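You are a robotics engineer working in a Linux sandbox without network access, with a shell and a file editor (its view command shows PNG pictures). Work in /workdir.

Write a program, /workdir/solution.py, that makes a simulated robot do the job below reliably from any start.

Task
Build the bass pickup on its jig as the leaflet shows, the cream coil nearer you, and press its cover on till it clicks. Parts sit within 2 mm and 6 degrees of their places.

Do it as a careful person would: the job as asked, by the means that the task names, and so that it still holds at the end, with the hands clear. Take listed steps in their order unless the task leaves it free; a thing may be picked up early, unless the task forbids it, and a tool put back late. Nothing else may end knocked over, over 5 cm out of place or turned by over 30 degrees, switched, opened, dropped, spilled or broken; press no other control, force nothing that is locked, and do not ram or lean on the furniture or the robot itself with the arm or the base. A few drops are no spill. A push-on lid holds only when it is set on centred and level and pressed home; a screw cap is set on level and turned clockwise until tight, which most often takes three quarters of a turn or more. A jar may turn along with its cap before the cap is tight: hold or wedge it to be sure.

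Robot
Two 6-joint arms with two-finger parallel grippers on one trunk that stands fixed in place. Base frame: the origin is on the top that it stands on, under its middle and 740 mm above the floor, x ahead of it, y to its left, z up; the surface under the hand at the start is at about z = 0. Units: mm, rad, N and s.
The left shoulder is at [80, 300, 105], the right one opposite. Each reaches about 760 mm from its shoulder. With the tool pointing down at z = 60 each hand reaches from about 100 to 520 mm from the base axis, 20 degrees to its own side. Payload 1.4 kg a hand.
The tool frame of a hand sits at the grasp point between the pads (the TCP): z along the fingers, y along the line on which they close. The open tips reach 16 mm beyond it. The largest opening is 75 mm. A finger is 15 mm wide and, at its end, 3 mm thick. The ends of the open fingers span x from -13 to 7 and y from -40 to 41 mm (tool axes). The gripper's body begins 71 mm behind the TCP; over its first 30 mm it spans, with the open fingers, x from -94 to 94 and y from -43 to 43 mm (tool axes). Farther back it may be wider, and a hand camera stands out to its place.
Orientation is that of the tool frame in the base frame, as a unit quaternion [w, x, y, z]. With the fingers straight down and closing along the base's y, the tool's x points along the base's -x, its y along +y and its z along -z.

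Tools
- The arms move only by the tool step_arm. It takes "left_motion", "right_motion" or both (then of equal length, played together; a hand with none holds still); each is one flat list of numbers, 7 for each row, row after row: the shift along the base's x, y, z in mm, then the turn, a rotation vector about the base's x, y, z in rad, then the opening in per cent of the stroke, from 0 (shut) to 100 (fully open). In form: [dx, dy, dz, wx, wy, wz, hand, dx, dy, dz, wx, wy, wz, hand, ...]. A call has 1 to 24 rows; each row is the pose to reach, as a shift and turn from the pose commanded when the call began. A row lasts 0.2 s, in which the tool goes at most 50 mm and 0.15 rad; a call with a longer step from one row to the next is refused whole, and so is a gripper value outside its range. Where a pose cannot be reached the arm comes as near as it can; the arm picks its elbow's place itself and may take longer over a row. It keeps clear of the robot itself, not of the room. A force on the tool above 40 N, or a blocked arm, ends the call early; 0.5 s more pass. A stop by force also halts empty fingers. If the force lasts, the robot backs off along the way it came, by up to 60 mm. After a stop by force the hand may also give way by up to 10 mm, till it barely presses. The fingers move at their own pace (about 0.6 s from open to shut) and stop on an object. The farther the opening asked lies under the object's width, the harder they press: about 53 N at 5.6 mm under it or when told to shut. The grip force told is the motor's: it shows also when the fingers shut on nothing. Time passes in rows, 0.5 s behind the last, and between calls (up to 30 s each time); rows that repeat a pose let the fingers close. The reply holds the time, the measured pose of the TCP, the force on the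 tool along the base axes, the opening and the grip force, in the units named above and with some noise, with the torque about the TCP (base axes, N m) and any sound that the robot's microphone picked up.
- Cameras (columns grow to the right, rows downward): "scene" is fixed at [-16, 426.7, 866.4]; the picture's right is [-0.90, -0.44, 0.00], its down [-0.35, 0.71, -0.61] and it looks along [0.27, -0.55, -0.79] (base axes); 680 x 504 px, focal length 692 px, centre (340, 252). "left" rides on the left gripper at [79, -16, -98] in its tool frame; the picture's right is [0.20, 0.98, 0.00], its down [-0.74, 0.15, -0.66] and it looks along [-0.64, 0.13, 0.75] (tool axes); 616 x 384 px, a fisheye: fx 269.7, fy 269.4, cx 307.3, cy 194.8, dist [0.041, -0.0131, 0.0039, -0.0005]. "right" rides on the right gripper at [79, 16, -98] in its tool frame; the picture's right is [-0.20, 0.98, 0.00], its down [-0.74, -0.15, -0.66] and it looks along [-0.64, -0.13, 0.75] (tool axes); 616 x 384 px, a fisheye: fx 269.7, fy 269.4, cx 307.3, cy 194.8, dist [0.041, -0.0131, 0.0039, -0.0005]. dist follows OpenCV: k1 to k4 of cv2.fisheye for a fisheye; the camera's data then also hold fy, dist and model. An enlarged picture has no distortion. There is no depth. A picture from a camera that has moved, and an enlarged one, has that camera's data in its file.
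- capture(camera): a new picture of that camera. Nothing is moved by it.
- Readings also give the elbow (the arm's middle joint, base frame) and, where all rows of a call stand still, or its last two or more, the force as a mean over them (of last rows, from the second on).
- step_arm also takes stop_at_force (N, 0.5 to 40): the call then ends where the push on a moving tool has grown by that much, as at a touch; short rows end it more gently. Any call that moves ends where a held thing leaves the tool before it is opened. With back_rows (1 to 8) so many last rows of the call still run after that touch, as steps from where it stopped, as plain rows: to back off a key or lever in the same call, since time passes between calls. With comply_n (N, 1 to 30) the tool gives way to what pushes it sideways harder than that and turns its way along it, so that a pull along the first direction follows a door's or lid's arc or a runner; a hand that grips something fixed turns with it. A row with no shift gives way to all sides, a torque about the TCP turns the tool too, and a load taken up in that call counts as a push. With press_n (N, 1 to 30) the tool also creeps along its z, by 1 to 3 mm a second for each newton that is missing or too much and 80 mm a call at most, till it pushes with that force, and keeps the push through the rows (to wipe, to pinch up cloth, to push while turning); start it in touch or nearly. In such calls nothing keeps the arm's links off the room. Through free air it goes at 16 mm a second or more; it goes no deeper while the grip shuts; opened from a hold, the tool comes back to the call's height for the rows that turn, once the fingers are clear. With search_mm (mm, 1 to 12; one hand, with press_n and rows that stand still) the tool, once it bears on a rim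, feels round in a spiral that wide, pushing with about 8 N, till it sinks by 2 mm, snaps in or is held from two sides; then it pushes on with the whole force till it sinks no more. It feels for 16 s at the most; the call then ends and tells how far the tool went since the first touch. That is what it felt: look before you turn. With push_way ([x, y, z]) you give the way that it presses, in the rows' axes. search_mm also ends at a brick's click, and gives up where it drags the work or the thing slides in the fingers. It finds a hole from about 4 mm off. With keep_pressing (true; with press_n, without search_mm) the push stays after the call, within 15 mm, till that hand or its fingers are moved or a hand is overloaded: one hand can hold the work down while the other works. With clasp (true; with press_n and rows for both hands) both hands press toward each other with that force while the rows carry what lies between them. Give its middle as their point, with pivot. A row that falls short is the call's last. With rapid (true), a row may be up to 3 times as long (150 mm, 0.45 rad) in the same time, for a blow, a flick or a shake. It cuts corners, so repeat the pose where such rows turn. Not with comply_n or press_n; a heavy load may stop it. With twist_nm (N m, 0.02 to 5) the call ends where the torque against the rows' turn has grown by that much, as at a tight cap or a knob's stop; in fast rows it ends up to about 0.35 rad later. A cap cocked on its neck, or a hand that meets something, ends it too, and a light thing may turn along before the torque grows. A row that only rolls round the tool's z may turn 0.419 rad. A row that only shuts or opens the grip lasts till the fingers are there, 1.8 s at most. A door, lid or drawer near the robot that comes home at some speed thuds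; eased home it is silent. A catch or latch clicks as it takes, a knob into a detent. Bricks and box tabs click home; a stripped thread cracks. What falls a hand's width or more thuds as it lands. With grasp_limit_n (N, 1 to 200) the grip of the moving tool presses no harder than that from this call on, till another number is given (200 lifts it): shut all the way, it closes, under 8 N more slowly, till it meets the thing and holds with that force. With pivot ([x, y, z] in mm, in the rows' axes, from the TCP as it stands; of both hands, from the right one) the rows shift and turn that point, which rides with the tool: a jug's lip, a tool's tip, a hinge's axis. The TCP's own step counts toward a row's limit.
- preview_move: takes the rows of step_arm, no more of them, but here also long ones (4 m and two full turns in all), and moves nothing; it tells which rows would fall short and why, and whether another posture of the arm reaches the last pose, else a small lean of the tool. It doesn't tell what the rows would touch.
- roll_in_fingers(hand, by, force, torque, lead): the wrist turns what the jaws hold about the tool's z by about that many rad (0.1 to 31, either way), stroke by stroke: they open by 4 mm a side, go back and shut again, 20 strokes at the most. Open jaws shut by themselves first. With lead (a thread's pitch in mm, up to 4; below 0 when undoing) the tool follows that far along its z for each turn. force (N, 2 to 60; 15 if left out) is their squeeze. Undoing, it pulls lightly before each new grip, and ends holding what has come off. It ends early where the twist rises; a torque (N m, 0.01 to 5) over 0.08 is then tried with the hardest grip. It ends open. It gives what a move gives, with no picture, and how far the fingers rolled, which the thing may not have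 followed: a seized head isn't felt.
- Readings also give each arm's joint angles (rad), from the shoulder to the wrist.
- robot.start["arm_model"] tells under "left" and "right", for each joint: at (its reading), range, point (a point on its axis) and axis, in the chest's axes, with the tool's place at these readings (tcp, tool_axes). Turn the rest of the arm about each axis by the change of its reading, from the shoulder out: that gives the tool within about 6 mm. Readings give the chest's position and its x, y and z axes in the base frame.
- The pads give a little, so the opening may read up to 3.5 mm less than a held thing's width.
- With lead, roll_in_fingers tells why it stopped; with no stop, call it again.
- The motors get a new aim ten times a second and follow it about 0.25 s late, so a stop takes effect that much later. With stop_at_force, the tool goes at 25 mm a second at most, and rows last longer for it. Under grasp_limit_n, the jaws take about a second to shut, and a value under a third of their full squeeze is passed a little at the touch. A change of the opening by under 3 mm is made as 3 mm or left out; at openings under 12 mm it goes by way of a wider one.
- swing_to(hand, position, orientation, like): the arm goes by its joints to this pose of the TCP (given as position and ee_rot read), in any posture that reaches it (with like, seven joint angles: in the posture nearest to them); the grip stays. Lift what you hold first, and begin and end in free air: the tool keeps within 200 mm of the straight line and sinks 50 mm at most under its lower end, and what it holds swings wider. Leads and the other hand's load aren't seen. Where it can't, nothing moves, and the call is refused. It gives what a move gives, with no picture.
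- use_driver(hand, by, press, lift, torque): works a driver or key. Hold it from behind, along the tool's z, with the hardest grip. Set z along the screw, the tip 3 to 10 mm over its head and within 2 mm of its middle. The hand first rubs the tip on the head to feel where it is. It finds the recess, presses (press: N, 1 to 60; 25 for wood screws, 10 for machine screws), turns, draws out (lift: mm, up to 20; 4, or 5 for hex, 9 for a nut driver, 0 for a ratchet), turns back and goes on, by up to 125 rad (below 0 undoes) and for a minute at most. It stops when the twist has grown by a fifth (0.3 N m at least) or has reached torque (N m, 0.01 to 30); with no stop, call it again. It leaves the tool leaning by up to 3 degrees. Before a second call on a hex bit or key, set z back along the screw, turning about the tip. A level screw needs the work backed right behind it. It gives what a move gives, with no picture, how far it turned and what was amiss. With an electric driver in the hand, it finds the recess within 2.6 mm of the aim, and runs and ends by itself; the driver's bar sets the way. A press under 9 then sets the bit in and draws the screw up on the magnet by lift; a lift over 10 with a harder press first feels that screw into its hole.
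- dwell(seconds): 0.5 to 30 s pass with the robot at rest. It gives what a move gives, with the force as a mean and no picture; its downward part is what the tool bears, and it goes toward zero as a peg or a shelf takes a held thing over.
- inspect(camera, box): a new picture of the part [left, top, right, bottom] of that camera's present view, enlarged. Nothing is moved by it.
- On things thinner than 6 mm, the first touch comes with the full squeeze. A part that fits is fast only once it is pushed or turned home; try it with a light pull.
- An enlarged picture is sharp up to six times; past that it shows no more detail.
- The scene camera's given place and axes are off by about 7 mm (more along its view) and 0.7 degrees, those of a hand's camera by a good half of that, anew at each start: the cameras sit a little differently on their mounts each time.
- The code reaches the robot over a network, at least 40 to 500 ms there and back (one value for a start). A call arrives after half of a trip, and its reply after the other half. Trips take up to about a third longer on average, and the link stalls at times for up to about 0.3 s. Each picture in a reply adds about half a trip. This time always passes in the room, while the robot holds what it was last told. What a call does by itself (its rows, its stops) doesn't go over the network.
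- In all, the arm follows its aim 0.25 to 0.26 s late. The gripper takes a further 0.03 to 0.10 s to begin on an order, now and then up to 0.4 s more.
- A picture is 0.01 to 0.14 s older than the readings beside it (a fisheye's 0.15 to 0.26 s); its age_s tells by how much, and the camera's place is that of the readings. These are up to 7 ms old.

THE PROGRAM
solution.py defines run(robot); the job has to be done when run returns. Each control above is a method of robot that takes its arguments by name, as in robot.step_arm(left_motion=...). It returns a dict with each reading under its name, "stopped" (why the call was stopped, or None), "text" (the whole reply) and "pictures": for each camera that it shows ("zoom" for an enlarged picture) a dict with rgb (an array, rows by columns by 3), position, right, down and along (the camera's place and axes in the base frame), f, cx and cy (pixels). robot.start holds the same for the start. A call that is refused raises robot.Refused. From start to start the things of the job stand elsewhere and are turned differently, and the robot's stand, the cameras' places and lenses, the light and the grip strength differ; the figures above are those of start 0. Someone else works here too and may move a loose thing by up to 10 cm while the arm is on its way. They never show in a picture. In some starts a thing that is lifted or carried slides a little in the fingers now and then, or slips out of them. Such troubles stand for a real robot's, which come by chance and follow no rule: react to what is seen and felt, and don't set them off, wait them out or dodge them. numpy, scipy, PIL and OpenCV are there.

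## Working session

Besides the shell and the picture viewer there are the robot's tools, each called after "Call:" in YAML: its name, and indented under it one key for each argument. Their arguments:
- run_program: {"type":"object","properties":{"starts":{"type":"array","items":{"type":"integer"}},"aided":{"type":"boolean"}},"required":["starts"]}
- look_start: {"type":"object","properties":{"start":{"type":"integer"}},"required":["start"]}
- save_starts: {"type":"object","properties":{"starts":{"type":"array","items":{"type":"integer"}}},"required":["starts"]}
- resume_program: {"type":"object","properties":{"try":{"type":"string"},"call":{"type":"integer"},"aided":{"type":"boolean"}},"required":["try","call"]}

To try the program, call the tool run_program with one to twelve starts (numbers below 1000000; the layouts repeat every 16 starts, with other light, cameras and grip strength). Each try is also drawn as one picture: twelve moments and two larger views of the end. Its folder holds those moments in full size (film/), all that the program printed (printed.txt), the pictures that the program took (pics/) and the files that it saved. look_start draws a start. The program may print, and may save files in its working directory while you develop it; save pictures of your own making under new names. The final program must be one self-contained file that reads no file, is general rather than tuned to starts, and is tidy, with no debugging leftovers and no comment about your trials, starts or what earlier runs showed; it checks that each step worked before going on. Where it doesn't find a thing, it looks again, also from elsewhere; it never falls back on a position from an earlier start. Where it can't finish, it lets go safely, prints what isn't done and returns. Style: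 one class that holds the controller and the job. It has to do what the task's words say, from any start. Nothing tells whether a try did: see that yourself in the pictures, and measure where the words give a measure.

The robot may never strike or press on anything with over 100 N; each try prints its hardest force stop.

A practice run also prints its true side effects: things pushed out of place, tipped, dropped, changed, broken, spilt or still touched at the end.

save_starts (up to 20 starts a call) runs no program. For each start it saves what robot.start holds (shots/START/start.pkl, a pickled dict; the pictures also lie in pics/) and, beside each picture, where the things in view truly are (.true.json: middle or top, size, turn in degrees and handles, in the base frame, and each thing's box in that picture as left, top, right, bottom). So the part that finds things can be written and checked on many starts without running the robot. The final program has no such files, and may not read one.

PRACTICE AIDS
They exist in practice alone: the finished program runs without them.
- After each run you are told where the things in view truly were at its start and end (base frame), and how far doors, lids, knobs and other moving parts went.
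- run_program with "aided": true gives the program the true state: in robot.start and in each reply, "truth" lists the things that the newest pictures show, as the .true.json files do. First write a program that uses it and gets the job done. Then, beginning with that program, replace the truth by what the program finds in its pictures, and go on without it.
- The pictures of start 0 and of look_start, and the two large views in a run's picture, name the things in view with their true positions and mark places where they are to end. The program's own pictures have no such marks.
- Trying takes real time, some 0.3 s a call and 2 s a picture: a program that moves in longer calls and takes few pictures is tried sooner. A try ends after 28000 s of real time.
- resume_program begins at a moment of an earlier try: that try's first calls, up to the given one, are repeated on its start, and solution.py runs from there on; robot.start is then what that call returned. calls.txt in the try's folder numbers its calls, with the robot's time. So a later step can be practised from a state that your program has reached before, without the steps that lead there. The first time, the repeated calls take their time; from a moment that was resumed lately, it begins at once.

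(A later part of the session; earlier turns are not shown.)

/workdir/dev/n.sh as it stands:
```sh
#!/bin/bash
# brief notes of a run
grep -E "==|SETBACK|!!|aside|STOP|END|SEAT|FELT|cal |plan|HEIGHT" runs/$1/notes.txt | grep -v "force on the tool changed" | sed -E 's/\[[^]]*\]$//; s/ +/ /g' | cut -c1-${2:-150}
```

Call:
run_program:
  starts: [33,34,38,41,45,46]
  aided: true

```text
start 33: the program ran to its end; ended at 1932 s after 882 calls; force stops 0; side effects: none; picture: runs/038_start33/film.png
truly, at the start (base frame, mm): base plate middle [165.0, -193.0, 7.0], turned 61.0 degrees; bar magnet middle [374.0, -14.0, 18.0], turned -90.0 degrees; maple spacer middle [463.0, -132.0, 18.0], turned -90.0 degrees; maple spacer middle [429.0, -132.0, 18.0], turned -90.0 degrees; cream coil middle [294.0, -21.0, 7.0], turned -15.0 degrees; black coil middle [135.0, -39.0, 7.0], turned 60.0 degrees; pole piece middle [498.0, -358.0, 12.0], turned -159.0 degrees; pole piece middle [394.0, 81.0, 12.0], turned -177.0 degrees; pole piece middle [508.0, -114.0, 12.0], turned 28.0 degrees; pole piece middle [501.0, -215.0, 12.0], turned 53.0 degrees; pole piece middle [503.0, -183.0, 12.0], turned 107.0 degrees; pole piece middle [377.0, -354.0, 12.0], turned 8.0 degrees; pole piece middle [189.0, -58.0, 12.0], turned 77.0 degrees; pole piece middle [319.0, -273.0, 12.0], turned 10.0 degrees; pickup cover middle [190.0, -335.0, 11.0], turned -44.0 degrees; guitar polish bottle middle [399.0, -468.0, 45.0], turned -90.0 degrees
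truly, at the end (base frame, mm): base plate middle [267.0, -132.0, 25.0], turned 90.0 degrees; bar magnet middle [267.0, -132.0, 23.0], turned -90.0 degrees; maple spacer middle [247.0, -132.0, 23.0], turned 90.0 degrees; cream coil middle [256.0, -132.0, 32.0], turned -90.0 degrees; black coil middle [278.0, -132.0, 32.0], turned 90.0 degrees; pole piece middle [256.0, -123.0, 32.0], turned 97.0 degrees; pole piece middle [278.0, -142.0, 32.0], turned -119.0 degrees; pole piece middle [255.0, -104.0, 32.0], turned 122.0 degrees; pole piece middle [256.0, -161.0, 32.0], turned 89.0 degrees; pole piece middle [256.0, -142.0, 32.0], turned 151.0 degrees; pole piece middle [278.0, -104.0, 32.0], turned -68.0 degrees; pole piece middle [278.0, -123.0, 32.0], turned -90.0 degrees; pole piece middle [278.0, -161.0, 32.0], turned 10.0 degrees; pickup cover middle [267.0, -132.0, 31.0], turned 90.0 degrees; pickup parts board middle [417.0, -132.0, 8.0], turned -90.0 degrees; short tone bar middle [279.0, 593.0, 7.0], turned 0.0 degrees
Trying again: the fingers did not close on the plate.
Trying again: the plate slipped out of the fingers.
Trying again: the fingers did not close on the plate.
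Trying again: the magnet slipped out of the fingers.
Trying again: the spacer slipped out of the fingers.
Trying again: the spacer slipped out of the fingers.
Trying again: the cream coil slipped out of the fingers.
Trying again: the pole slipped out of the fingers.
Trying again: the pole slipped out of the fingers.
Trying again: the pole slipped out of the fingers.
The pickup is built and its cover has clicked home.

start 34: the program ran to its end; ended at 1943 s after 1048 calls; force stops 0; side effects: none; picture: runs/038_start34/film.png
truly, at the start (base frame, mm): base plate middle [230.0, 98.0, 20.0], turned -152.0 degrees; bar magnet middle [374.0, -14.0, 18.0], turned -90.0 degrees; maple spacer middle [463.0, -132.0, 18.0], turned -90.0 degrees; maple spacer middle [429.0, -132.0, 18.0], turned -90.0 degrees; cream coil middle [292.0, 53.0, 7.0], turned 142.0 degrees; black coil middle [194.0, 106.0, 7.0], turned -62.0 degrees; pole piece middle [344.0, -104.0, 12.0], turned -25.0 degrees; pole piece middle [437.0, -356.0, 12.0], turned 107.0 degrees; pole piece middle [373.0, -256.0, 20.0], turned 134.0 degrees; pole piece middle [275.0, -239.0, 12.0], turned 163.0 degrees; pole piece middle [207.0, -254.0, 12.0], turned -80.0 degrees; pole piece middle [145.0, -241.0, 12.0], turned -164.0 degrees; pole piece middle [491.0, 7.0, 12.0], turned -178.0 degrees; pole piece middle [190.0, -95.0, 12.0], turned 140.0 degrees; pickup cover middle [287.0, -298.0, 11.0], turned 15.0 degrees; guitar polish bottle middle [399.0, -468.0, 45.0], turned -90.0 degrees
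truly, at the end (base frame, mm): base plate middle [267.0, -132.0, 25.0], turned -90.0 degrees; bar magnet middle [268.0, -132.0, 23.0], turned -90.0 degrees; maple spacer middle [248.0, -132.0, 23.0], turned 90.0 degrees; cream coil middle [256.0, -132.0, 32.0], turned 90.0 degrees; black coil middle [279.0, -132.0, 32.0], turned -90.0 degrees; pole piece middle [279.0, -160.0, 32.0], turned -26.0 degrees; pole piece middle [279.0, -141.0, 32.0], turned 105.0 degrees; pole piece middle [256.0, -103.0, 32.0], turned 120.0 degrees; pole piece middle [256.0, -141.0, 32.0], turned -147.0 degrees; pole piece middle [279.0, -122.0, 32.0], turned -154.0 degrees; pole piece middle [58.0, 7.0, 5.0], turned -52.0 degrees; pole piece middle [256.0, -122.0, 32.0], turned 49.0 degrees; pole piece middle [279.0, -103.0, 32.0], turned -28.0 degrees; pickup cover middle [287.0, -298.0, 11.0], turned 15.0 degrees; fret oil bottle middle [281.0, -468.0, 37.0], turned -90.0 degrees; brass slide middle [222.0, -468.0, 30.0], turned -90.0 degrees
Trying again: the plate slipped out of the fingers.
Trying again: the magnet slipped out of the fingers.
Trying again: the spacer slipped out of the fingers.
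Trying again: the cream coil slipped out of the fingers.
Trying again: the pole slipped out of the fingers.
Trying again: the pole slipped out of the fingers.
Trying again: the pole slipped out of the fingers.
Trying again: the pole slipped out of the fingers.
Trying again: the hand did not get where it was sent.
Trying again: the hand did not get where it was sent.
Stopped: harness: too many surveys. Not fitted: pole, cover.

start 38: the program ran to its end; ended at 2309 s after 985 calls; force stops 0; side effects: none; picture: runs/038_start38/film.png
truly, at the start (base frame, mm): base plate middle [439.0, -14.0, 22.0], turned -90.0 degrees; bar magnet middle [374.0, -14.0, 18.0], turned -90.0 degrees; maple spacer middle [463.0, -132.0, 18.0], turned -90.0 degrees; maple spacer middle [429.0, -132.0, 18.0], turned -90.0 degrees; cream coil middle [190.0, -182.0, 7.0], turned 120.0 degrees; black coil middle [311.0, 37.0, 7.0], turned -91.0 degrees; pole piece middle [274.0, -281.0, 12.0], turned -57.0 degrees; pole piece middle [445.0, -384.0, 12.0], turned -14.0 degrees; pole piece middle [407.0, -371.0, 12.0], turned -140.0 degrees; pole piece middle [326.0, -232.0, 12.0], turned -171.0 degrees; pole piece middle [254.0, 47.0, 12.0], turned -49.0 degrees; pole piece middle [209.0, -92.0, 12.0], turned -104.0 degrees; pole piece middle [517.0, -159.0, 12.0], turned 36.0 degrees; pole piece middle [175.0, -311.0, 12.0], turned 119.0 degrees; pickup cover middle [67.0, -108.0, 11.0], turned -36.0 degrees; guitar polish bottle middle [399.0, -468.0, 45.0], turned -90.0 degrees
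truly, at the end (base frame, mm): base plate middle [267.0, -132.0, 25.0], turned -90.0 degrees; bar magnet middle [266.0, -132.0, 23.0], turned -90.0 degrees; maple spacer middle [247.0, -132.0, 23.0], turned -90.0 degrees; cream coil middle [255.0, -132.0, 32.0], turned -90.0 degrees; black coil middle [278.0, -132.0, 32.0], turned -90.0 degrees; pole piece middle [278.0, -123.0, 32.0], turned 60.0 degrees; pole piece middle [255.0, -103.0, 32.0], turned -76.0 degrees; pole piece middle [278.0, -142.0, 32.0], turned 162.0 degrees; pole piece middle [255.0, -141.0, 32.0], turned -28.0 degrees; pole piece middle [278.0, -161.0, 32.0], turned -103.0 degrees; pole piece middle [348.0, -161.0, 5.0], turned -169.0 degrees; pole piece middle [255.0, -122.0, 32.0], turned 124.0 degrees; pole piece middle [278.0, -104.0, 32.0], turned 169.0 degrees; pickup cover middle [67.0, -108.0, 11.0], turned -36.0 degrees; fret oil bottle middle [281.0, -468.0, 37.0], turned -90.0 degrees; brass slide middle [222.0, -468.0, 30.0], turned -90.0 degrees
Trying again: the magnet slipped out of the fingers.
Trying again: the spacer slipped out of the fingers.
Trying again: the spacer slipped out of the fingers.
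Trying again: the black coil does not show in its seat.
Trying again: the cream coil slipped out of the fingers.
Trying again: the pole is not felt in its seat.
Trying again: the pole slipped out of the fingers.
Trying again: the pole slipped out of the fingers.
Trying again: the fingers did not get down beside the pole.
Trying again: the fingers did not get down beside the pole.
Trying again: the fingers did not get down beside the pole.
Trying again: the fingers did not get down beside the pole.
Trying again: the fingers did not get down beside the pole.
Trying again: the fingers did not get down beside the pole.
Trying again: the fingers did not get down beside the pole.
Trying again: the fingers did not get down beside the pole.
Trying again: the fingers did not get down beside the pole.
Trying again: the fingers did not get down beside the pole.
Trying again: the fingers did not get down beside the pole.
Trying again: the fingers did not get down beside the pole.
Trying again: the fingers did not close on the pole.
Stopped: harness: too many surveys. Not fitted: pole, cover.

start 41: the program ran to its end; ended at 1638 s after 789 calls; force stops 0; side effects: bp pole1 on the floor; picture: runs/038_start41/film.png
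truly, at the start (base frame, mm): base plate middle [177.0, 62.0, 20.0], turned 163.0 degrees; bar magnet middle [374.0, 36.0, 18.0], turned -90.0 degrees; maple spacer middle [463.0, -82.0, 18.0], turned -90.0 degrees; maple spacer middle [429.0, -82.0, 18.0], turned -90.0 degrees; cream coil middle [277.0, 77.0, 7.0], turned -121.0 degrees; black coil middle [161.0, 38.0, 7.0], turned -106.0 degrees; pole piece middle [493.0, -265.0, 5.0], turned -90.0 degrees; pole piece middle [206.0, -229.0, 12.0], turned -7.0 degrees; pole piece middle [335.0, -22.0, 12.0], turned -157.0 degrees; pole piece middle [248.0, -232.0, 12.0], turned -33.0 degrees; pole piece middle [215.0, -68.0, 12.0], turned 169.0 degrees; pole piece middle [364.0, -308.0, 12.0], turned 135.0 degrees; pole piece middle [301.0, -187.0, 12.0], turned 62.0 degrees; pole piece middle [506.0, 68.0, 12.0], turned -108.0 degrees; pickup cover middle [125.0, -120.0, 11.0], turned -140.0 degrees; guitar polish bottle middle [399.0, -418.0, 45.0], turned -90.0 degrees
truly, at the end (base frame, mm): base plate middle [267.0, -82.0, 25.0], turned 90.0 degrees; bar magnet middle [267.0, -82.0, 23.0], turned -90.0 degrees; maple spacer middle [247.0, -80.0, 24.0], turned -88.0 degrees; maple spacer middle [287.0, -83.0, 23.0], turned -90.0 degrees; cream coil middle [254.0, -83.0, 35.0], turned -89.0 degrees; black coil middle [279.0, -82.0, 32.0], turned -90.0 degrees; pole piece middle [255.0, -92.0, 32.0], turned 102.0 degrees; pole piece middle [278.0, -54.0, 32.0], turned -165.0 degrees; pole piece middle [279.0, -111.0, 32.0], turned 28.0 degrees; pole piece middle [278.0, -73.0, 32.0], turned 169.0 degrees; pole piece middle [278.0, -92.0, 32.0], turned 58.0 degrees; pole piece middle [254.0, -73.0,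 32.0], turned -78.0 degrees; pole piece middle [254.0, -54.0, 32.0], turned -145.0 degrees; pickup cover middle [125.0, -120.0, 11.0], turned -140.0 degrees; brass slide middle [222.0, -418.0, 30.0], turned -90.0 degrees; fret oil bottle middle [281.0, -418.0, 37.0], turned -90.0 degrees
Trying again: the magnet slipped out of the fingers.
Trying again: the cream coil slipped out of the fingers.
Trying again: the pole slipped out of the fingers.
Trying again: the pole slipped out of the fingers.
Trying again: the pole is not where it was seen.
Trying again: the pole is not where it was seen.
Trying again: the pole is not where it was seen.
Stopped: harness: too many surveys. Not fitted: pole, cover.

start 45: the program ran to its end; ended at 1605 s after 710 calls; force stops 0; side effects: none; picture: runs/038_start45/film.png
truly, at the start (base frame, mm): base plate middle [266.0, 16.0, 16.0], turned -104.0 degrees; bar magnet middle [374.0, -14.0, 18.0], turned -90.0 degrees; maple spacer middle [463.0, -132.0, 18.0], turned -90.0 degrees; maple spacer middle [429.0, -132.0, 18.0], turned -90.0 degrees; cream coil middle [298.0, 34.0, 7.0], turned -82.0 degrees; black coil middle [151.0, -34.0, 7.0], turned -161.0 degrees; pole piece middle [460.0, -80.0, 20.0], turned 97.0 degrees; pole piece middle [366.0, -250.0, 20.0], turned -21.0 degrees; pole piece middle [345.0, -71.0, 12.0], turned -17.0 degrees; pole piece middle [521.0, -99.0, 12.0], turned -38.0 degrees; pole piece middle [169.0, -152.0, 12.0], turned 98.0 degrees; pole piece middle [399.0, -371.0, 12.0], turned 81.0 degrees; pole piece middle [508.0, 30.0, 12.0], turned 120.0 degrees; pole piece middle [524.0, -58.0, 12.0], turned 58.0 degrees; pickup cover middle [174.0, -227.0, 11.0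], turned 149.0 degrees; guitar polish bottle middle [399.0, -468.0, 45.0], turned -90.0 degrees
truly, at the end (base frame, mm): base plate middle [267.0, -132.0, 25.0], turned -90.0 degrees; bar magnet middle [267.0, -133.0, 23.0], turned -90.0 degrees; maple spacer middle [248.0, -133.0, 23.0], turned 90.0 degrees; maple spacer middle [287.0, -133.0, 23.0], turned -90.0 degrees; cream coil middle [239.0, -134.0, 29.0], turned -90.0 degrees; black coil middle [278.0, -132.0, 32.0], turned -90.0 degrees; pole piece middle [460.0, -80.0, 20.0], turned 97.0 degrees; pole piece middle [366.0, -250.0, 20.0], turned -21.0 degrees; pole piece middle [345.0, -71.0, 12.0], turned -17.0 degrees; pole piece middle [521.0, -99.0, 12.0], turned -38.0 degrees; pole piece middle [169.0, -152.0, 12.0], turned 98.0 degrees; pole piece middle [399.0, -371.0, 12.0], turned 81.0 degrees; pole piece middle [508.0, 30.0, 12.0], turned 120.0 degrees; pole piece middle [524.0, -58.0, 12.0], turned 58.0 degrees; pickup cover middle [193.0, -285.0, 11.0], turned 150.0 degrees; fret oil bottle middle [281.0, -468.0, 37.0], turned -90.0 degrees
Trying again: the magnet slipped out of the fingers.
Trying again: the magnet is not home.
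Trying again: the spacer slipped out of the fingers.
Trying again: the spacer slipped out of the fingers.
Trying again: the spacer on its side slipped out of the fingers.
Trying again: the cream coil does not show in its seat.
Trying again: the cream coil on its side is not where it was seen.
Trying again: the cream coil on its side is not where it was seen.
Stopped: harness: too many surveys. Not fitted: cream coil, pole, pole, pole, pole, pole, pole, pole, pole, cover.

start 46: the program ran to its end; ended at 2568 s after 1320 calls; force stops 0; side effects: bp pole0 on the floor; bp pole3 on the floor; picture: runs/038_start46/film.png
truly, at the start (base frame, mm): base plate middle [180.0, 73.0, 14.0], turned 179.0 degrees; bar magnet middle [297.0, 18.0, 18.0], turned -90.0 degrees; maple spacer middle [387.0, -100.0, 18.0], turned -90.0 degrees; maple spacer middle [353.0, -100.0, 18.0], turned -90.0 degrees; cream coil middle [239.0, 21.0, 7.0], turned -87.0 degrees; black coil middle [86.0, -60.0, 7.0], turned -170.0 degrees; pole piece middle [161.0, -11.0, 12.0], turned 26.0 degrees; pole piece middle [226.0, -244.0, 12.0], turned -139.0 degrees; pole piece middle [301.0, -103.0, 20.0], turned 98.0 degrees; pole piece middle [127.0, -113.0, 12.0], turned 118.0 degrees; pole piece middle [402.0, -278.0, 20.0], turned -32.0 degrees; pole piece middle [157.0, -269.0, 12.0], turned -34.0 degrees; pole piece middle [376.0, 25.0, 20.0], turned 112.0 degrees; pole piece middle [467.0, -139.0, 12.0], turned 53.0 degrees; pickup cover middle [223.0, -325.0, 11.0], turned -99.0 degrees; soundhole humidifier middle [408.0, -468.0, 37.0], turned -90.0 degrees
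truly, at the end (base frame, mm): base plate middle [217.0, -132.0, 25.0], turned 90.0 degrees; bar magnet middle [217.0, -132.0, 23.0], turned -90.0 degrees; maple spacer middle [197.0, -132.0, 23.0], turned -90.0 degrees; maple spacer middle [243.0, -141.0, 22.0], turned -73.0 degrees; cream coil middle [206.0, -133.0, 32.0], turned -90.0 degrees; black coil middle [229.0, -132.0, 32.0], turned -90.0 degrees; pole piece middle [229.0, -104.0, 32.0], turned 124.0 degrees; pole piece middle [206.0, -104.0, 32.0], turned -97.0 degrees; pole piece middle [229.0, -161.0, 32.0], turned -33.0 degrees; pole piece middle [229.0, -123.0, 32.0], turned -146.0 degrees; pole piece middle [206.0, -123.0, 32.0], turned 21.0 degrees; pole piece middle [229.0, -142.0, 32.0], turned 146.0 degrees; pickup cover middle [223.0, -325.0, 11.0], turned -99.0 degrees; string wax stick middle [290.0, -468.0, 34.0], turned -90.0 degrees; fret oil bottle middle [231.0, -468.0, 37.0], turned -90.0 degrees; guitar polish bottle middle [349.0, -468.0, 45.0], turned -90.0 degrees
Trying again: the magnet slipped out of the fingers.
Trying again: the spacer slipped out of the fingers.
Trying again: the spacer slipped out of the fingers.
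Trying again: the spacer on its side is not where it was seen.
Trying again: the spacer is not home.
Trying again: the black coil slipped out of the fingers.
Trying again: the black coil does not go into its seat.
Trying again: the black coil does not go into its seat.
Trying again: the black coil does not go into its seat.
Trying again: the pole slipped out of the fingers.
Trying again: the pole slipped out of the fingers.
Trying again: the pole is not home.
Trying again: the pole slipped out of the fingers.
Trying again: no grasp of the pole is within reach.
Trying again: the pole is not where it was seen.
Trying again: no grasp of the pole is within reach.
Trying again: the pole is not where it was seen.
Trying again: no grasp of the pole is within reach.
Trying again: no grasp of the pole is within reach.
Stopped: harness: too many surveys. Not fitted: pole, pole, cover.
```

```bash
cd /workdir; sed -i 's/END|SEAT/END|DROP|TRUE|drag|SEAT/' dev/n.sh; grep -v "None stops so far" runs/038_start33/notes.txt | awk '$1>=44 && $1<=175' | cut -c1-170
```

```text
44 fingers 0.97
44 cal 11 [-0.    0.26  0.75  0.2  -0.94] [0.15 2.71 8.55] [ 263.04 -133.1 ] 0.90
44 mat 7572.77 268 [ 412.1 -132.1]
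44 border [1. 0. 0.] 550.04 195.70
44 border [ 0. -1.  0.] 414.10 386.70
44 found plate 160,-193,2:0.73 228,-145,17:0.10 157,-178,17:0.09
44 found cover 184,-337,11:0.64 170,-324,11:0.26 198,-350,10:0.16
44 found black coil 131,-38,8:0.66 121,-55,8:0.21 140,-22,8:0.15
44 found cream coil 291,-21,8:0.76 309,-26,8:0.19 272,-16,7:0.14
44 found magnet 371,-15,17:0.69 206,-135,17:0.37 370,-30,18:0.14
44 found spacer 426,-133,18:0.67 459,-134,18:0.66 395,327,20:0.33 426,-149,17:0.33
44 found pole 373,-356,12:0.60 185,-58,12:0.59 392,79,12:0.56 499,-186,12:0.55 314,-276,12:0.53 496,-218,12:0.52 505,-117,12:0.51 493,-361,12:0.50 224,116,12:0.23 -41,55,
44 == plate [ 160.98 -193.61    0.97] 0.42 67.60
46 preview every row is in reach
46 plan 4.19 9.72 61.05 70 0.75 0 0.00
48 track 1.00 0.10 1.55
50 track 0.99 0.08 1.55
52 !! None right hand out of reach, approached as far as the arm can: row 1 (row 1: the arm would meet the robot's body; short by 0.0 mm and 0.0 rad)
52   touch 0 8.75 [ 0.9  0.5 -0.5]
52 felt 3.89 [ 0.9  0.5 -0.5]
56 down [-0.96 -1.47  1.63] [-0.1 -0.3  0.8]
57 down [-0.49 -0.6   0.05] [-2.1  0.   0.1]
58 grip 0.00 0.00
59 SETBACK the fingers did not close on the plate 
85 mat 7560.81 270 [ 412.1 -132.1]
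85 border [1. 0. 0.] 550.04 200.01
85 border [ 0. -1.  0.] 414.10 385.87
85   doubts plate [ 142.37 -185.68    1.03] 0.73 0.31 False False
85 found plate 142,-185,2:0.73 280,-159,19:0.04 405,-272,14:0.04
85 found cover 184,-337,11:0.63 170,-324,11:0.28 198,-350,11:0.15
85 found black coil 131,-39,8:0.72 140,-22,8:0.22 121,-55,8:0.17
85 found cream coil 291,-21,8:0.76 308,-26,8:0.24 272,-16,8:0.14
85 found magnet 371,-15,17:0.69 206,-135,17:0.28 359,-27,18:0.11
85 found spacer 426,-133,18:0.66 460,-134,18:0.66 215,-135,15:0.40 380,118,18:0.38
85 found pole 185,-59,12:0.60 373,-356,12:0.58 392,79,12:0.57 499,-186,12:0.53 505,-117,12:0.52 314,-276,12:0.52 496,-218,12:0.50 494,-361,12:0.48 510,-185,4:0.20 -40,55,
85 == plate [ 142.37 -185.68    1.03] 0.44 163.00
87 preview every row is in reach
87 plan 4.76 19.72 69.01 70 0.75 0 0.00
89 track 0.99 0.05 2.11
91 track 1.00 0.08 2.21
94   touch 1 6.13 [-0.2 -0.4  2. ]
94 felt -0.17 [-0.2 -0.4  2. ]
98 down [0.69 0.58 1.03] [2.2 2.6 4.8]
99 down [0.4  0.68 1.03] [3.8 3.1 7.9]
100 grip 52.90 41.00
100 grasp [ 0.   -1.82 -0.   -0.02  0.    0.14]
102 held 1.00 [-0.95 -0.1   0.03  0.07  0.14  0.27] [1. 0. 0.]
104 DROP plate [ 199.56 -157.43   61.05] 0
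104 SETBACK the plate slipped out of the fingers 
130 mat 7585.36 268 [ 412.1 -132.1]
130 border [1. 0. 0.] 550.04 193.92
130 border [ 0. -1.  0.] 414.10 385.55
130   doubts plate [ 144.54 -179.69    0.91] 0.73 0.15 True False
130 found plate 144,-179,1:0.44 226,-139,18:0.06 212,-140,29:0.05
130 found cover 184,-337,11:0.63 171,-324,11:0.28 198,-350,11:0.15
130 found black coil 131,-39,8:0.72 140,-22,8:0.20 121,-55,8:0.17
130 found cream coil 291,-21,8:0.77 308,-26,8:0.23 272,-16,7:0.16
130 found magnet 371,-15,17:0.68 205,-134,17:0.31 68,193,16:0.12
130 found spacer 459,-134,18:0.65 425,-133,18:0.64 426,-149,17:0.32 310,240,22:0.31
130 found pole 185,-59,12:0.62 373,-356,12:0.58 393,79,12:0.55 499,-186,12:0.54 505,-117,12:0.53 314,-276,12:0.53 496,-218,12:0.51 494,-361,12:0.49 -41,55,12:0.20 225,117
130 TRUE plate [ 148. -179.    7.] [ 0. 14.] 71.00
130 == plate [ 144.54 -179.69    0.91] 0.48 263.90
132 preview every row is in reach
132 plan 3.72 9.66 71.19 70 0.75 0 0.00
134 track 0.99 0.16 1.84
136 track 0.98 0.12 1.83
138 !! None right hand out of reach, approached as far as the arm can: row 1 (row 1: the arm would meet the robot's body; short by 0.0 mm and 0.0 rad)
138   touch 0 9.23 [-0.4  0.  -0.2]
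138 felt 4.13 [-0.4  0.  -0.2]
142 down [ 0.   -0.5  -0.02] [-0.8 -0.5  0.2]
143 grip 0.00 8.80
144 SETBACK the fingers did not close on the plate 
170 mat 7572.49 268 [ 412.1 -132.1]
170 border [1. 0. 0.] 550.04 197.33
170 border [ 0. -1.  0.] 414.10 385.46
170   doubts plate [ 144.42 -179.69    0.96] 0.72 0.07 True False
170 found plate 144,-179,2:0.26 149,-165,0:0.08 225,-145,19:0.05
170 found cover 185,-337,11:0.63 171,-324,11:0.26 198,-350,11:0.16
170 found black coil 131,-39,8:0.71 140,-22,8:0.21 121,-55,8:0.17
170 found cream coil 291,-21,8:0.77 309,-26,7:0.21 273,-16,8:0.15
170 found magnet 371,-15,17:0.67 206,-135,17:0.29 28,66,14:0.15
170 found spacer 426,-134,17:0.70 459,-133,19:0.61 380,119,18:0.39 215,-135,16:0.33
170 found pole 373,-356,12:0.61 185,-59,12:0.61 392,79,12:0.56 314,-276,12:0.55 500,-186,12:0.52 494,-361,12:0.52 505,-117,12:0.51 497,-218,12:0.50 -40,55,12:0.20 511,-18
170 TRUE plate [ 148. -179.    7.] [ 0. 14.] 71.00
170 == plate [ 144.42 -179.69    0.96] 0.47 359.30
172 preview every row is in reach
172 plan 0.02 0.47 71.05 42.00 0.00 0 0.00
173 preview every row is in reach
175 track 0.99 0.37 1.28
```

```bash
cd /workdir; for s in 45 41; do echo "#### $s"; dev/n.sh 038_start$s 130 | grep -v "None stops" | grep -v "^[0-9]* plan" | head -90; done
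```

```text
#### 45
44 cal 11 [-0.39 0.86 1.3 1.95 1.63] [ 2.6 0.56 -6.1 ] [ 260.03 -135.04] 1.03
44 == plate [262.27 14.04 10.76] 11.11 69.80
68 HEIGHT 1.71 3.80 
74 SEAT [ 0.01 0.33 0.62 -0.5 0.1 -0. ] 0.33 0.94 
74 == magnet [369.34 -18.29 14.45] 0.36 150.60
91 DROP magnet [ 297.57 -134.86 35.55] 0
91 SETBACK the magnet slipped out of the fingers 
118 TRUE magnet [ 306. -132. 21.] [18. 24.] -90.00
118 == magnet [ 299.35 -135.38 16.68] 1.83 225.90
153 HEIGHT 0.70 0.80 
160 SEAT [-2.04 0.53 1.16 -0.37 1.08 0.23] 2.07 1.84 
175 FELT 2.01
191 FELT 0.04
192 SETBACK the magnet is not home 
192 == magnet [ 260.91 -133.02 21.26] 1.14 417.50
229 HEIGHT -0.32 0.80 
235 SEAT [ 0.54 -0.13 0.83 -0.83 -0.59 -0.17] 0.56 1.27 
235 == spacer [ 456.88 -136.91 16.1 ] 1.25 499.40
251 DROP spacer [ 375.49 -112.86 60.67] 0
251 SETBACK the spacer slipped out of the fingers 
276 TRUE spacer [ 406. -110. 11.] [ 8. 13.] -53.00
276 TRUE spacer [ 429. -132. 18.] [15. 21.] -90.00
276 == spacer [ 421.98 -136.36 19.5 ] 3.98 569.60
292 DROP spacer [ 314.92 -128.03 61.22] 0
292 SETBACK the spacer slipped out of the fingers 
318 TRUE spacer [ 406. -110. 11.] [ 8. 13.] -52.00
318 TRUE spacer [ 399. -128. 11.] [ 8. 14.] -36.00
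318 == spacer [ 392.66 -132.32 9.68] 0.55 671.50
355 HEIGHT -0.12 0.80 
361 SEAT [ 0.61 -0.49 0.63 1.17 0.27 -0.11] 0.61 0.84 
361 == spacer on its side [ 399.38 -113.77 12.46] 4.12 790.70
378 aside [ 279.9 -330.1 0. ] -120.00
404 !! stopped in row 3 (right hand): the held thing left the tool; the commanded pose is now the measured one stopped in row 3 (r
404 SETBACK the spacer on its side slipped out of the fingers 
430 TRUE spacer [ 289. -325. 3.] [0. 5.] -136.00
430 TRUE spacer [ 286. -133. 23.] [20. 26.] -90.00
430 == spacer on its side [ 279.79 -329.36 0.91] 0.80 916.70
446 aside [ 279.9 -330.1 0. ] -120.00
515 HEIGHT -0.85 0.80 
521 SEAT [ 0.84 0. 0.61 1.34 0.07 -0.21] 0.85 0.71 
521 == black coil [145.01 -35.15 1.35] 0.55 1125.40
540 HEIGHT -0.52 4.90 
546 SEAT [ 0.34 -0.17 0.7 -0.49 -0.05 0.65] 0.67 0.83 
571 TRUE spacer [ 248. -133. 23.] [20. 26.] 90.00
571 TRUE spacer [ 287. -133. 23.] [20. 26.] -90.00
571 == cream coil [290.13 31.14 3.19] 1.36 1214.00
596 HEIGHT 4.78 4.90 
601 SEAT [ 0.07 0.52 0.83 -0.42 0.16 0.34] 0.78 1.03 
601 SETBACK the cream coil does not show in its seat 
626 TRUE spacer [ 248. -133. 23.] [20. 26.] 90.00
626 TRUE spacer [ 287. -133. 23.] [20. 26.] -90.00
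651 TRUE spacer [ 248. -133. 23.] [20. 26.] 90.00
651 TRUE spacer [ 287. -133. 23.] [20. 26.] -90.00
651 == cream coil on its side [356.35 187.81 -10.09] 2.92 1405.20
654 SETBACK the cream coil on its side is not where it was seen 
681 TRUE spacer [ 248. -133. 23.] [20. 26.] 90.00
681 TRUE spacer [ 287. -133. 23.] [20. 26.] -90.00
681 == cream coil on its side [ 215.45 -124.82 3.26] 0.96 1493.00
683 SETBACK the cream coil on its side is not where it was seen 
709 TRUE spacer [ 248. -133. 23.] [20. 26.] 90.00
709 TRUE spacer [ 287. -133. 23.] [20. 26.] -90.00
709 STOP ^^^^^^^^^^^^^
710 END t 1605.00
#### 41
44 cal 10 [-0.04 0.15 -0.45 0.33 2.96] [ 0.75 4.36 -5.34] [268.95 -80.38] 0.87
44 == plate [179.36 64.81 15.19] 0.71 66.50
70 HEIGHT 0.77 3.80 
76 SEAT [-0.05 0.14 0.63 -0.51 0.07 0.2 ] 0.31 0.94 
76 == magnet [377.2 37.78 14.32] 0.31 147.20
95 DROP magnet [307.48 -80.3 57.96] 0
95 SETBACK the magnet slipped out of the fingers 
121 TRUE magnet [268. -82. 24.] [20. 28.] -88.00
121 == magnet [269.47 -80.6 23.85] 0.28 218.90
156 HEIGHT -0.68 0.80 
162 SEAT [-0.2 0.29 0.48 -0.74 -0.3 -0.54] 0.61 0.74 
162 == spacer [431.03 -81.43 15.42] 0.90 324.90
198 HEIGHT -0.59 0.80 
204 SEAT [ 0.64 0.2 -0.01 0.58 -0.36 -0.13] 0.64 0.25 
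204 == spacer [464.59 -81.77 15.59] 1.41 408.00
239 HEIGHT -0.86 0.80 
245 SEAT [ 0.68 0.14 0.28 0.9 -0.25 -0.33] 0.70 0.47 
245 == black coil [165.1 44.88 2.21] 0.22 488.70
262 HEIGHT 0.16 4.90 
268 SEAT [ 0.53 -0.16 0.83 -0.36 -0.06 0.44] 0.62 0.95 
268 == cream coil [279.04 79.15 1.93] 1.04 526.90
287 DROP cream coil [254.04 -79.6 58.94] 0
287 SETBACK the cream coil slipped out of the fingers 
313 TRUE cream coil [267. 33. 7.] [ 0. 13.] 180.00
313 == cream coil [269.63 35.66 2.45] 0.50 599.00
336 HEIGHT 3.12 4.90 
341 SEAT [ 0.65 -0.32 1.19 0.58 0.01 0.17] 0.68 1.31 
356 FELT -0.87
357 == pole [337.9 -19.9 0. ] 0.00 713.90
369 DROP pole [280.21 -51.45 43.72] 0
369 SETBACK at seat the pole slipped out of the fingers
372 SEAT [-0.1 -0.01 0.01 0.02 -0.06 -0. ] 0.10 0.02 
397 TRUE pole 493,-265,5 206,-229,12 248,-232,12 215,-68,12 364,-308,12 301,-187,12 506,68,12
397 == pole [ 207.9 -227.9 0. ] 0.00 777.50
407 DROP pole [ 217.7 -212.91 67.36] 0
407 SETBACK the pole slipped out of the fingers 
433 TRUE pole 493,-265,5 228,-212,5 248,-232,12 215,-68,12 364,-308,12 301,-187,12 506,68,12
433 == pole [216.9 -65.9 0. ] 0.00 855.20
450 !! stopped in row 2 (right hand): it sank and bears again, or is held from two sides; the commanded pose is now the measured o
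450 HEIGHT 1.23 7.17 
453 SEAT [-0.33 0.09 0.54 -0.05 -0.19 -0. ] 0.33 0.56 
453 == pole [ 364.9 -308.9 0. ] 0.00 910.40
468 !! None the right tool went since the first touch: 
468 HEIGHT 2.87 9.33 
471 SEAT [ 0.13 -0.03 0.22 0.02 0.07 0. ] 0.13 0.23 
471 == pole [ 248.9 -230.9 0. ] 0.00 958.80
486 !! None the right tool went since the first touch: 
486 HEIGHT 1.38 8.25 
489 SEAT [ 0.15 -0.04 0.46 0.03 0.09 -0. ] 0.15 0.47 
489 == pole [ 301.9 -186.9 0. ] 0.00 1006.40
499 DROP pole [ 297.1 -151.33 58.43] 0
499 SETBACK the pole slipped out of the fingers 
524 TRUE pole 493,-265,5 228,-212,5 317,-168,5 506,68,12
524 == pole [510.9 68.1 0. ] 0.00 1064.60
543 !! None the right tool went since the first touch: 
543 HEIGHT 5.93 12.58 
546 SEAT [ 0.02 -0. 0.38 0.04 -0. -0. ] 0.02 0.38 
546 == pole [ 219.41 -219.39 4.75] 90.00 1131.20
558 aside [-140.1 -157.9 4.75] 90.00
570 !! None heard: thud, thud
574 SETBACK the pole is not where it was seen 
574 == pole [ 307.51 -173.9 4.75] 90.00 1179.40
607 !! stopped in row 2 (right hand): it sank and bears again, or is held from two sides; the commanded pose is now the measured o
607 HEIGHT 7.98 15.50 
610 SEAT [-0.39 0.04 -0.35 -0.01 -0.22 0. ] 0.39 0.37 
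610 == pole [ 480.9 -265.9 4.75] 90.00 1232.40
630 !! None the right tool went since the first touch: 
630 HEIGHT 11.73 15.50 
633 SEAT [-0.04 0.04 0.67 -0.02 -0.02 0. ] 0.04 0.67 
650 FELT -0.48
677 TRUE pole -141,-175,-735
702 TRUE pole -141,-175,-735
702 == pole [ 115.9 -363.9 0. ] 0.00 1424.00
707 SETBACK the pole is not where it was seen 
733 TRUE pole -141,-175,-735
733 == pole [ -90.1 -212.9 0. ] 0.00 1501.20
737 SETBACK the pole is not where it was seen 
763 TRUE pole -141,-175,-735
788 TRUE pole -141,-175,-735
788 STOP ^^^^^^^^^^^^^
789 END t 1637.80
```

```bash
cd /workdir; grep -H -A1 "would meet the robot's body" runs/03[3-8]_*/notes.txt | grep -v preview | grep -E "!!|touch" | sed -E 's/right hand out of reach, approached as far as the arm can//' | cut -c1-210 | head -50; sed -n '50,54p' runs/038_start33/calls.txt; grep -h "aside" runs/0[23]*/notes.txt | awk '{$1="";print}' | sort | uniq -c | sort -rn | head -40
```

```text
runs/033_start175/notes.txt:338 !! None : row 9 (row 9: the arm would meet the robot's body; short by 8.0 mm and 0.157 rad)
runs/033_start175/notes.txt:381 !! None : row 1 (row 1: the arm would meet the robot's body; short by 9.0 mm and 0.0 rad)
runs/033_start175/notes.txt:383 !! None : row 1 (row 1: the arm would meet the robot's body; short by 6.0 mm and 0.0 rad)
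runs/033_start175/notes.txt:384 !! None : row 2 (row 2: the arm would meet the robot's body; short by 4.0 mm and 0.0 rad)
runs/033_start175/notes.txt:987 !! None : row 1 (row 1: the arm would meet the robot's body; short by 11.0 mm and 0.0 rad)
runs/033_start175/notes.txt:989 !! None : row 1 (row 1: the arm would meet the robot's body; short by 6.0 mm and 0.0 rad)
runs/033_start175/notes.txt:990 !! None : row 1 (row 1: the arm would meet the robot's body; short by 3.0 mm and 0.0 rad)
runs/033_start175/notes.txt:1844 !! None : row 2 (row 2: the arm would meet the robot's body; short by 15.0 mm and 0.0 rad)
runs/033_start175/notes.txt:1846 !! None : row 1 (row 1: the arm would meet the robot's body; short by 4.0 mm and 0.0 rad)
runs/033_start175/notes.txt:1847 !! None : row 1 (row 1: the arm would meet the robot's body; short by 4.0 mm and 0.0 rad)
runs/036_start177/notes.txt:52 !! None : row 2 (row 2: the arm would meet the robot's body; short by 0.0 mm and 0.0 rad)
runs/036_start177/notes.txt-54   touch 2 4.30 [-0.7 -0.1  3.1]
runs/037_start33/notes.txt:52 !! None : row 1 (row 1: the arm would meet the robot's body; short by 0.0 mm and 0.0 rad)
runs/037_start33/notes.txt-54   touch 2 4.25 [-0.6  0.9  3.1]
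runs/038_start33/notes.txt:52 !! None : row 1 (row 1: the arm would meet the robot's body; short by 0.0 mm and 0.0 rad)
runs/038_start33/notes.txt-52   touch 0 8.75 [ 0.9  0.5 -0.5]
runs/038_start33/notes.txt:138 !! None : row 1 (row 1: the arm would meet the robot's body; short by 0.0 mm and 0.0 rad)
runs/038_start33/notes.txt-138   touch 0 9.23 [-0.4  0.  -0.2]
runs/038_start46/notes.txt-1026   touch 0 5.91 [ 1.  -0.7  2.4]
50 104.0 s inspect
51 106.2 s step_arm
52 107.1 s step_arm
53 108.4 s step_arm
54 109.8 s step_arm
      2  aside [116.1 -59.71 4.75] 60.00
      2  aside [-140. -158.1 4.75] 90.00
      2  aside [ 279.9 -330.1 0. ] -120.00
      1  aside [-140.1 -157.9 4.75] 90.00
```

```bash
cd /workdir; grep -v "None stops so far" runs/038_start45/notes.txt | awk '$1>=571 && $1<=602' | cut -c1-170;  grep -v "None stops so far" runs/038_start45/notes.txt | awk '$1>=378 && $1<=480' | grep -vE "found|doubts|border|mat " | cut -c1-150; python3 dev/show.py 038_45 -s400 588 590 592 599 601 | head
```

```text
571 mat 7895.44 268 [ 407.9 -136.1]
571 border [ 1.   -0.02  0.  ] 555.34 196.06
571 border [ 0. -1.  0.] 418.04 365.52
571 found cover 184,-287,10:0.58 166,-277,10:0.26 200,-296,10:0.14
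571 found cream coil 290,31,9:0.37 289,49,12:0.09 291,11,8:0.07
571 found pole 389,-376,12:0.54 161,-154,12:0.53 518,-63,12:0.48 503,23,12:0.47 514,-105,12:0.44 338,-75,12:0.41 454,-85,20:0.36 356,-255,20:0.35 94,-404,4:0.24 528,198,1
571 TRUE spacer [ 248. -133.   23.] [20. 26.] 90.00
571 TRUE spacer [ 287. -133.   23.] [20. 26.] -90.00
571 == cream coil [290.13  31.14   3.19] 1.36 1214.00
571 plan 1.71 1.36 94.21 38 3.15 0 0.00
573 track 0.74 0.26 4.60
575 track 0.94 0.03 4.10
578   touch 1 14.45 [-0.5 -1.2  1.7]
578 felt -2.75 [-0.5 -1.2  1.7]
582 down [ 0.38 -0.87  0.81] [0.  0.2 0. ]
583 down [0.1  0.24 0.51] [-0.4  0.6 -0.2]
584 grip 20.50 32.10
584 grasp [ 0.   -0.14  0.   -0.01 -0.   -0.12]
586 held 0.84 [-0.55 -0.08 -0.02  0.24  0.14  0.34] [0.84 0.86 0.  ]
588 held 0.78 [-0.   -0.01  0.01  0.03  0.08  0.03] [0.78 0.8  0.94]
588 aim [-0.79  4.37 31.68 -0.05  0.2  -0.56] 4.55
590 held 0.80 [-0.05  0.01  0.16 -0.07 -0.42 -0.04] [0.8  0.82 0.96]
590 aim [-0.2  -2.33 12.12 -0.31 -0.74  0.08] 2.50
592 held 0.78 [ 0.04  0.03  0.21 -0.12 -0.59 -0.04] [0.78 0.74 0.96]
592 aim [-0.36 -2.29 12.03 -0.85 -0.42 -0.1 ] 2.49
594 held 0.83 [-0.02  0.01  0.22 -0.11 -0.61 -0.05] [0.83 0.79 0.96]
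594 aim [-1.15 -1.65 12.55 -0.01 -0.26  0.  ] 1.65
596 at [-0.9   3.07  4.78  1.02  0.48  0.66] [-0.5  0.3  4. ]
596 HEIGHT 4.78 4.90 [-0.5  0.3  4. ]
601 SEAT [ 0.07  0.52  0.83 -0.42  0.16  0.34] 0.78 1.03 [0.43 0.42 0.39 0.35]
601 SETBACK the cream coil does not show in its seat 
378 grip 5.00 33.70
378 grasp [ 0.    0.29  0.   -0.14  0.    0.01]
378 aside [ 279.9 -330.1    0. ] -120.00
385   touch 3 -0.09 [-0.5  0.1  3.5]
388 plan 30.19 30.00 -30.00 75 0 0 0.00
390 track 1.00 0.01 3.43
392 track 1.00 0.00 2.40
395   touch 1 9.77 [ 0.2 -0.7  3.7]
395 felt -0.40 [ 0.2 -0.7  3.7]
399 down [ 0.53 -0.92  1.44] [ 0.2 -0.5  0.7]
400 down [ 0.13 -0.1   0.23] [-0.3 -0.4  0.4]
401 grip 67.00 31.90
401 grasp [0. 0. 0. 0. 0. 0.]
404 !! stopped in row 3 (right hand): the held thing left the tool; the commanded pose is now the measured one stopped in row 3 (right hand): the held
404 SETBACK the spacer on its side slipped out of the fingers 
430 TRUE spacer [ 289. -325.    3.] [0. 5.] -136.00
430 TRUE spacer [ 286. -133.   23.] [20. 26.] -90.00
430 == spacer on its side [ 279.79 -329.36    0.91] 0.80 916.70
430 plan 0.16 0.80 43.61 22 0 0 0.00
432 track 0.96 0.13 0.88
434 track 1.00 0.02 0.08
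438   touch 2 4.79 [ 1.3 -0.4  2.9]
438 felt -0.34 [ 1.3 -0.4  2.9]
442 down [-2.15 -0.3   0.19] [ 0.8 -0.1 -0.4]
443 down [-0.29  0.07 -0.84] [-0.7  0.   0.7]
444 down [-0.29  0.07 -0.84] [-1.6  0.3  0.2]
445 down [ 1.66 -0.18  0.52] [-1.7 -0.5 -1. ]
446 grip 5.00 33.90
446 grasp [-0.    0.88  0.    0.24 -0.    0.01]
446 aside [ 279.9 -330.1    0. ] -120.00
452   touch 2 1.80 [-0.8 -0.2  4.8]
455 plan 34.78 30.00 -30.00 75 0 0 0.00
457 track 1.00 0.01 3.21
459 track 1.00 0.00 2.27
462   touch 1 9.24 [ 1.  -0.7  3.2]
462 felt -0.82 [ 1.  -0.7  3.2]
466 down [ 0.22 -0.15  0.62] [-0.6 -1.   0.4]
467 grip 67.00 33.10
467 grasp [0. 0. 0. 0. 0. 0.]
475   touch 4 4.85 [-1.   0.1  0.7]
479 preview every row is in reach
479 plan 0.64 0.00 60.21 21 0.00 0 0.00
480 preview every row is in reach
```

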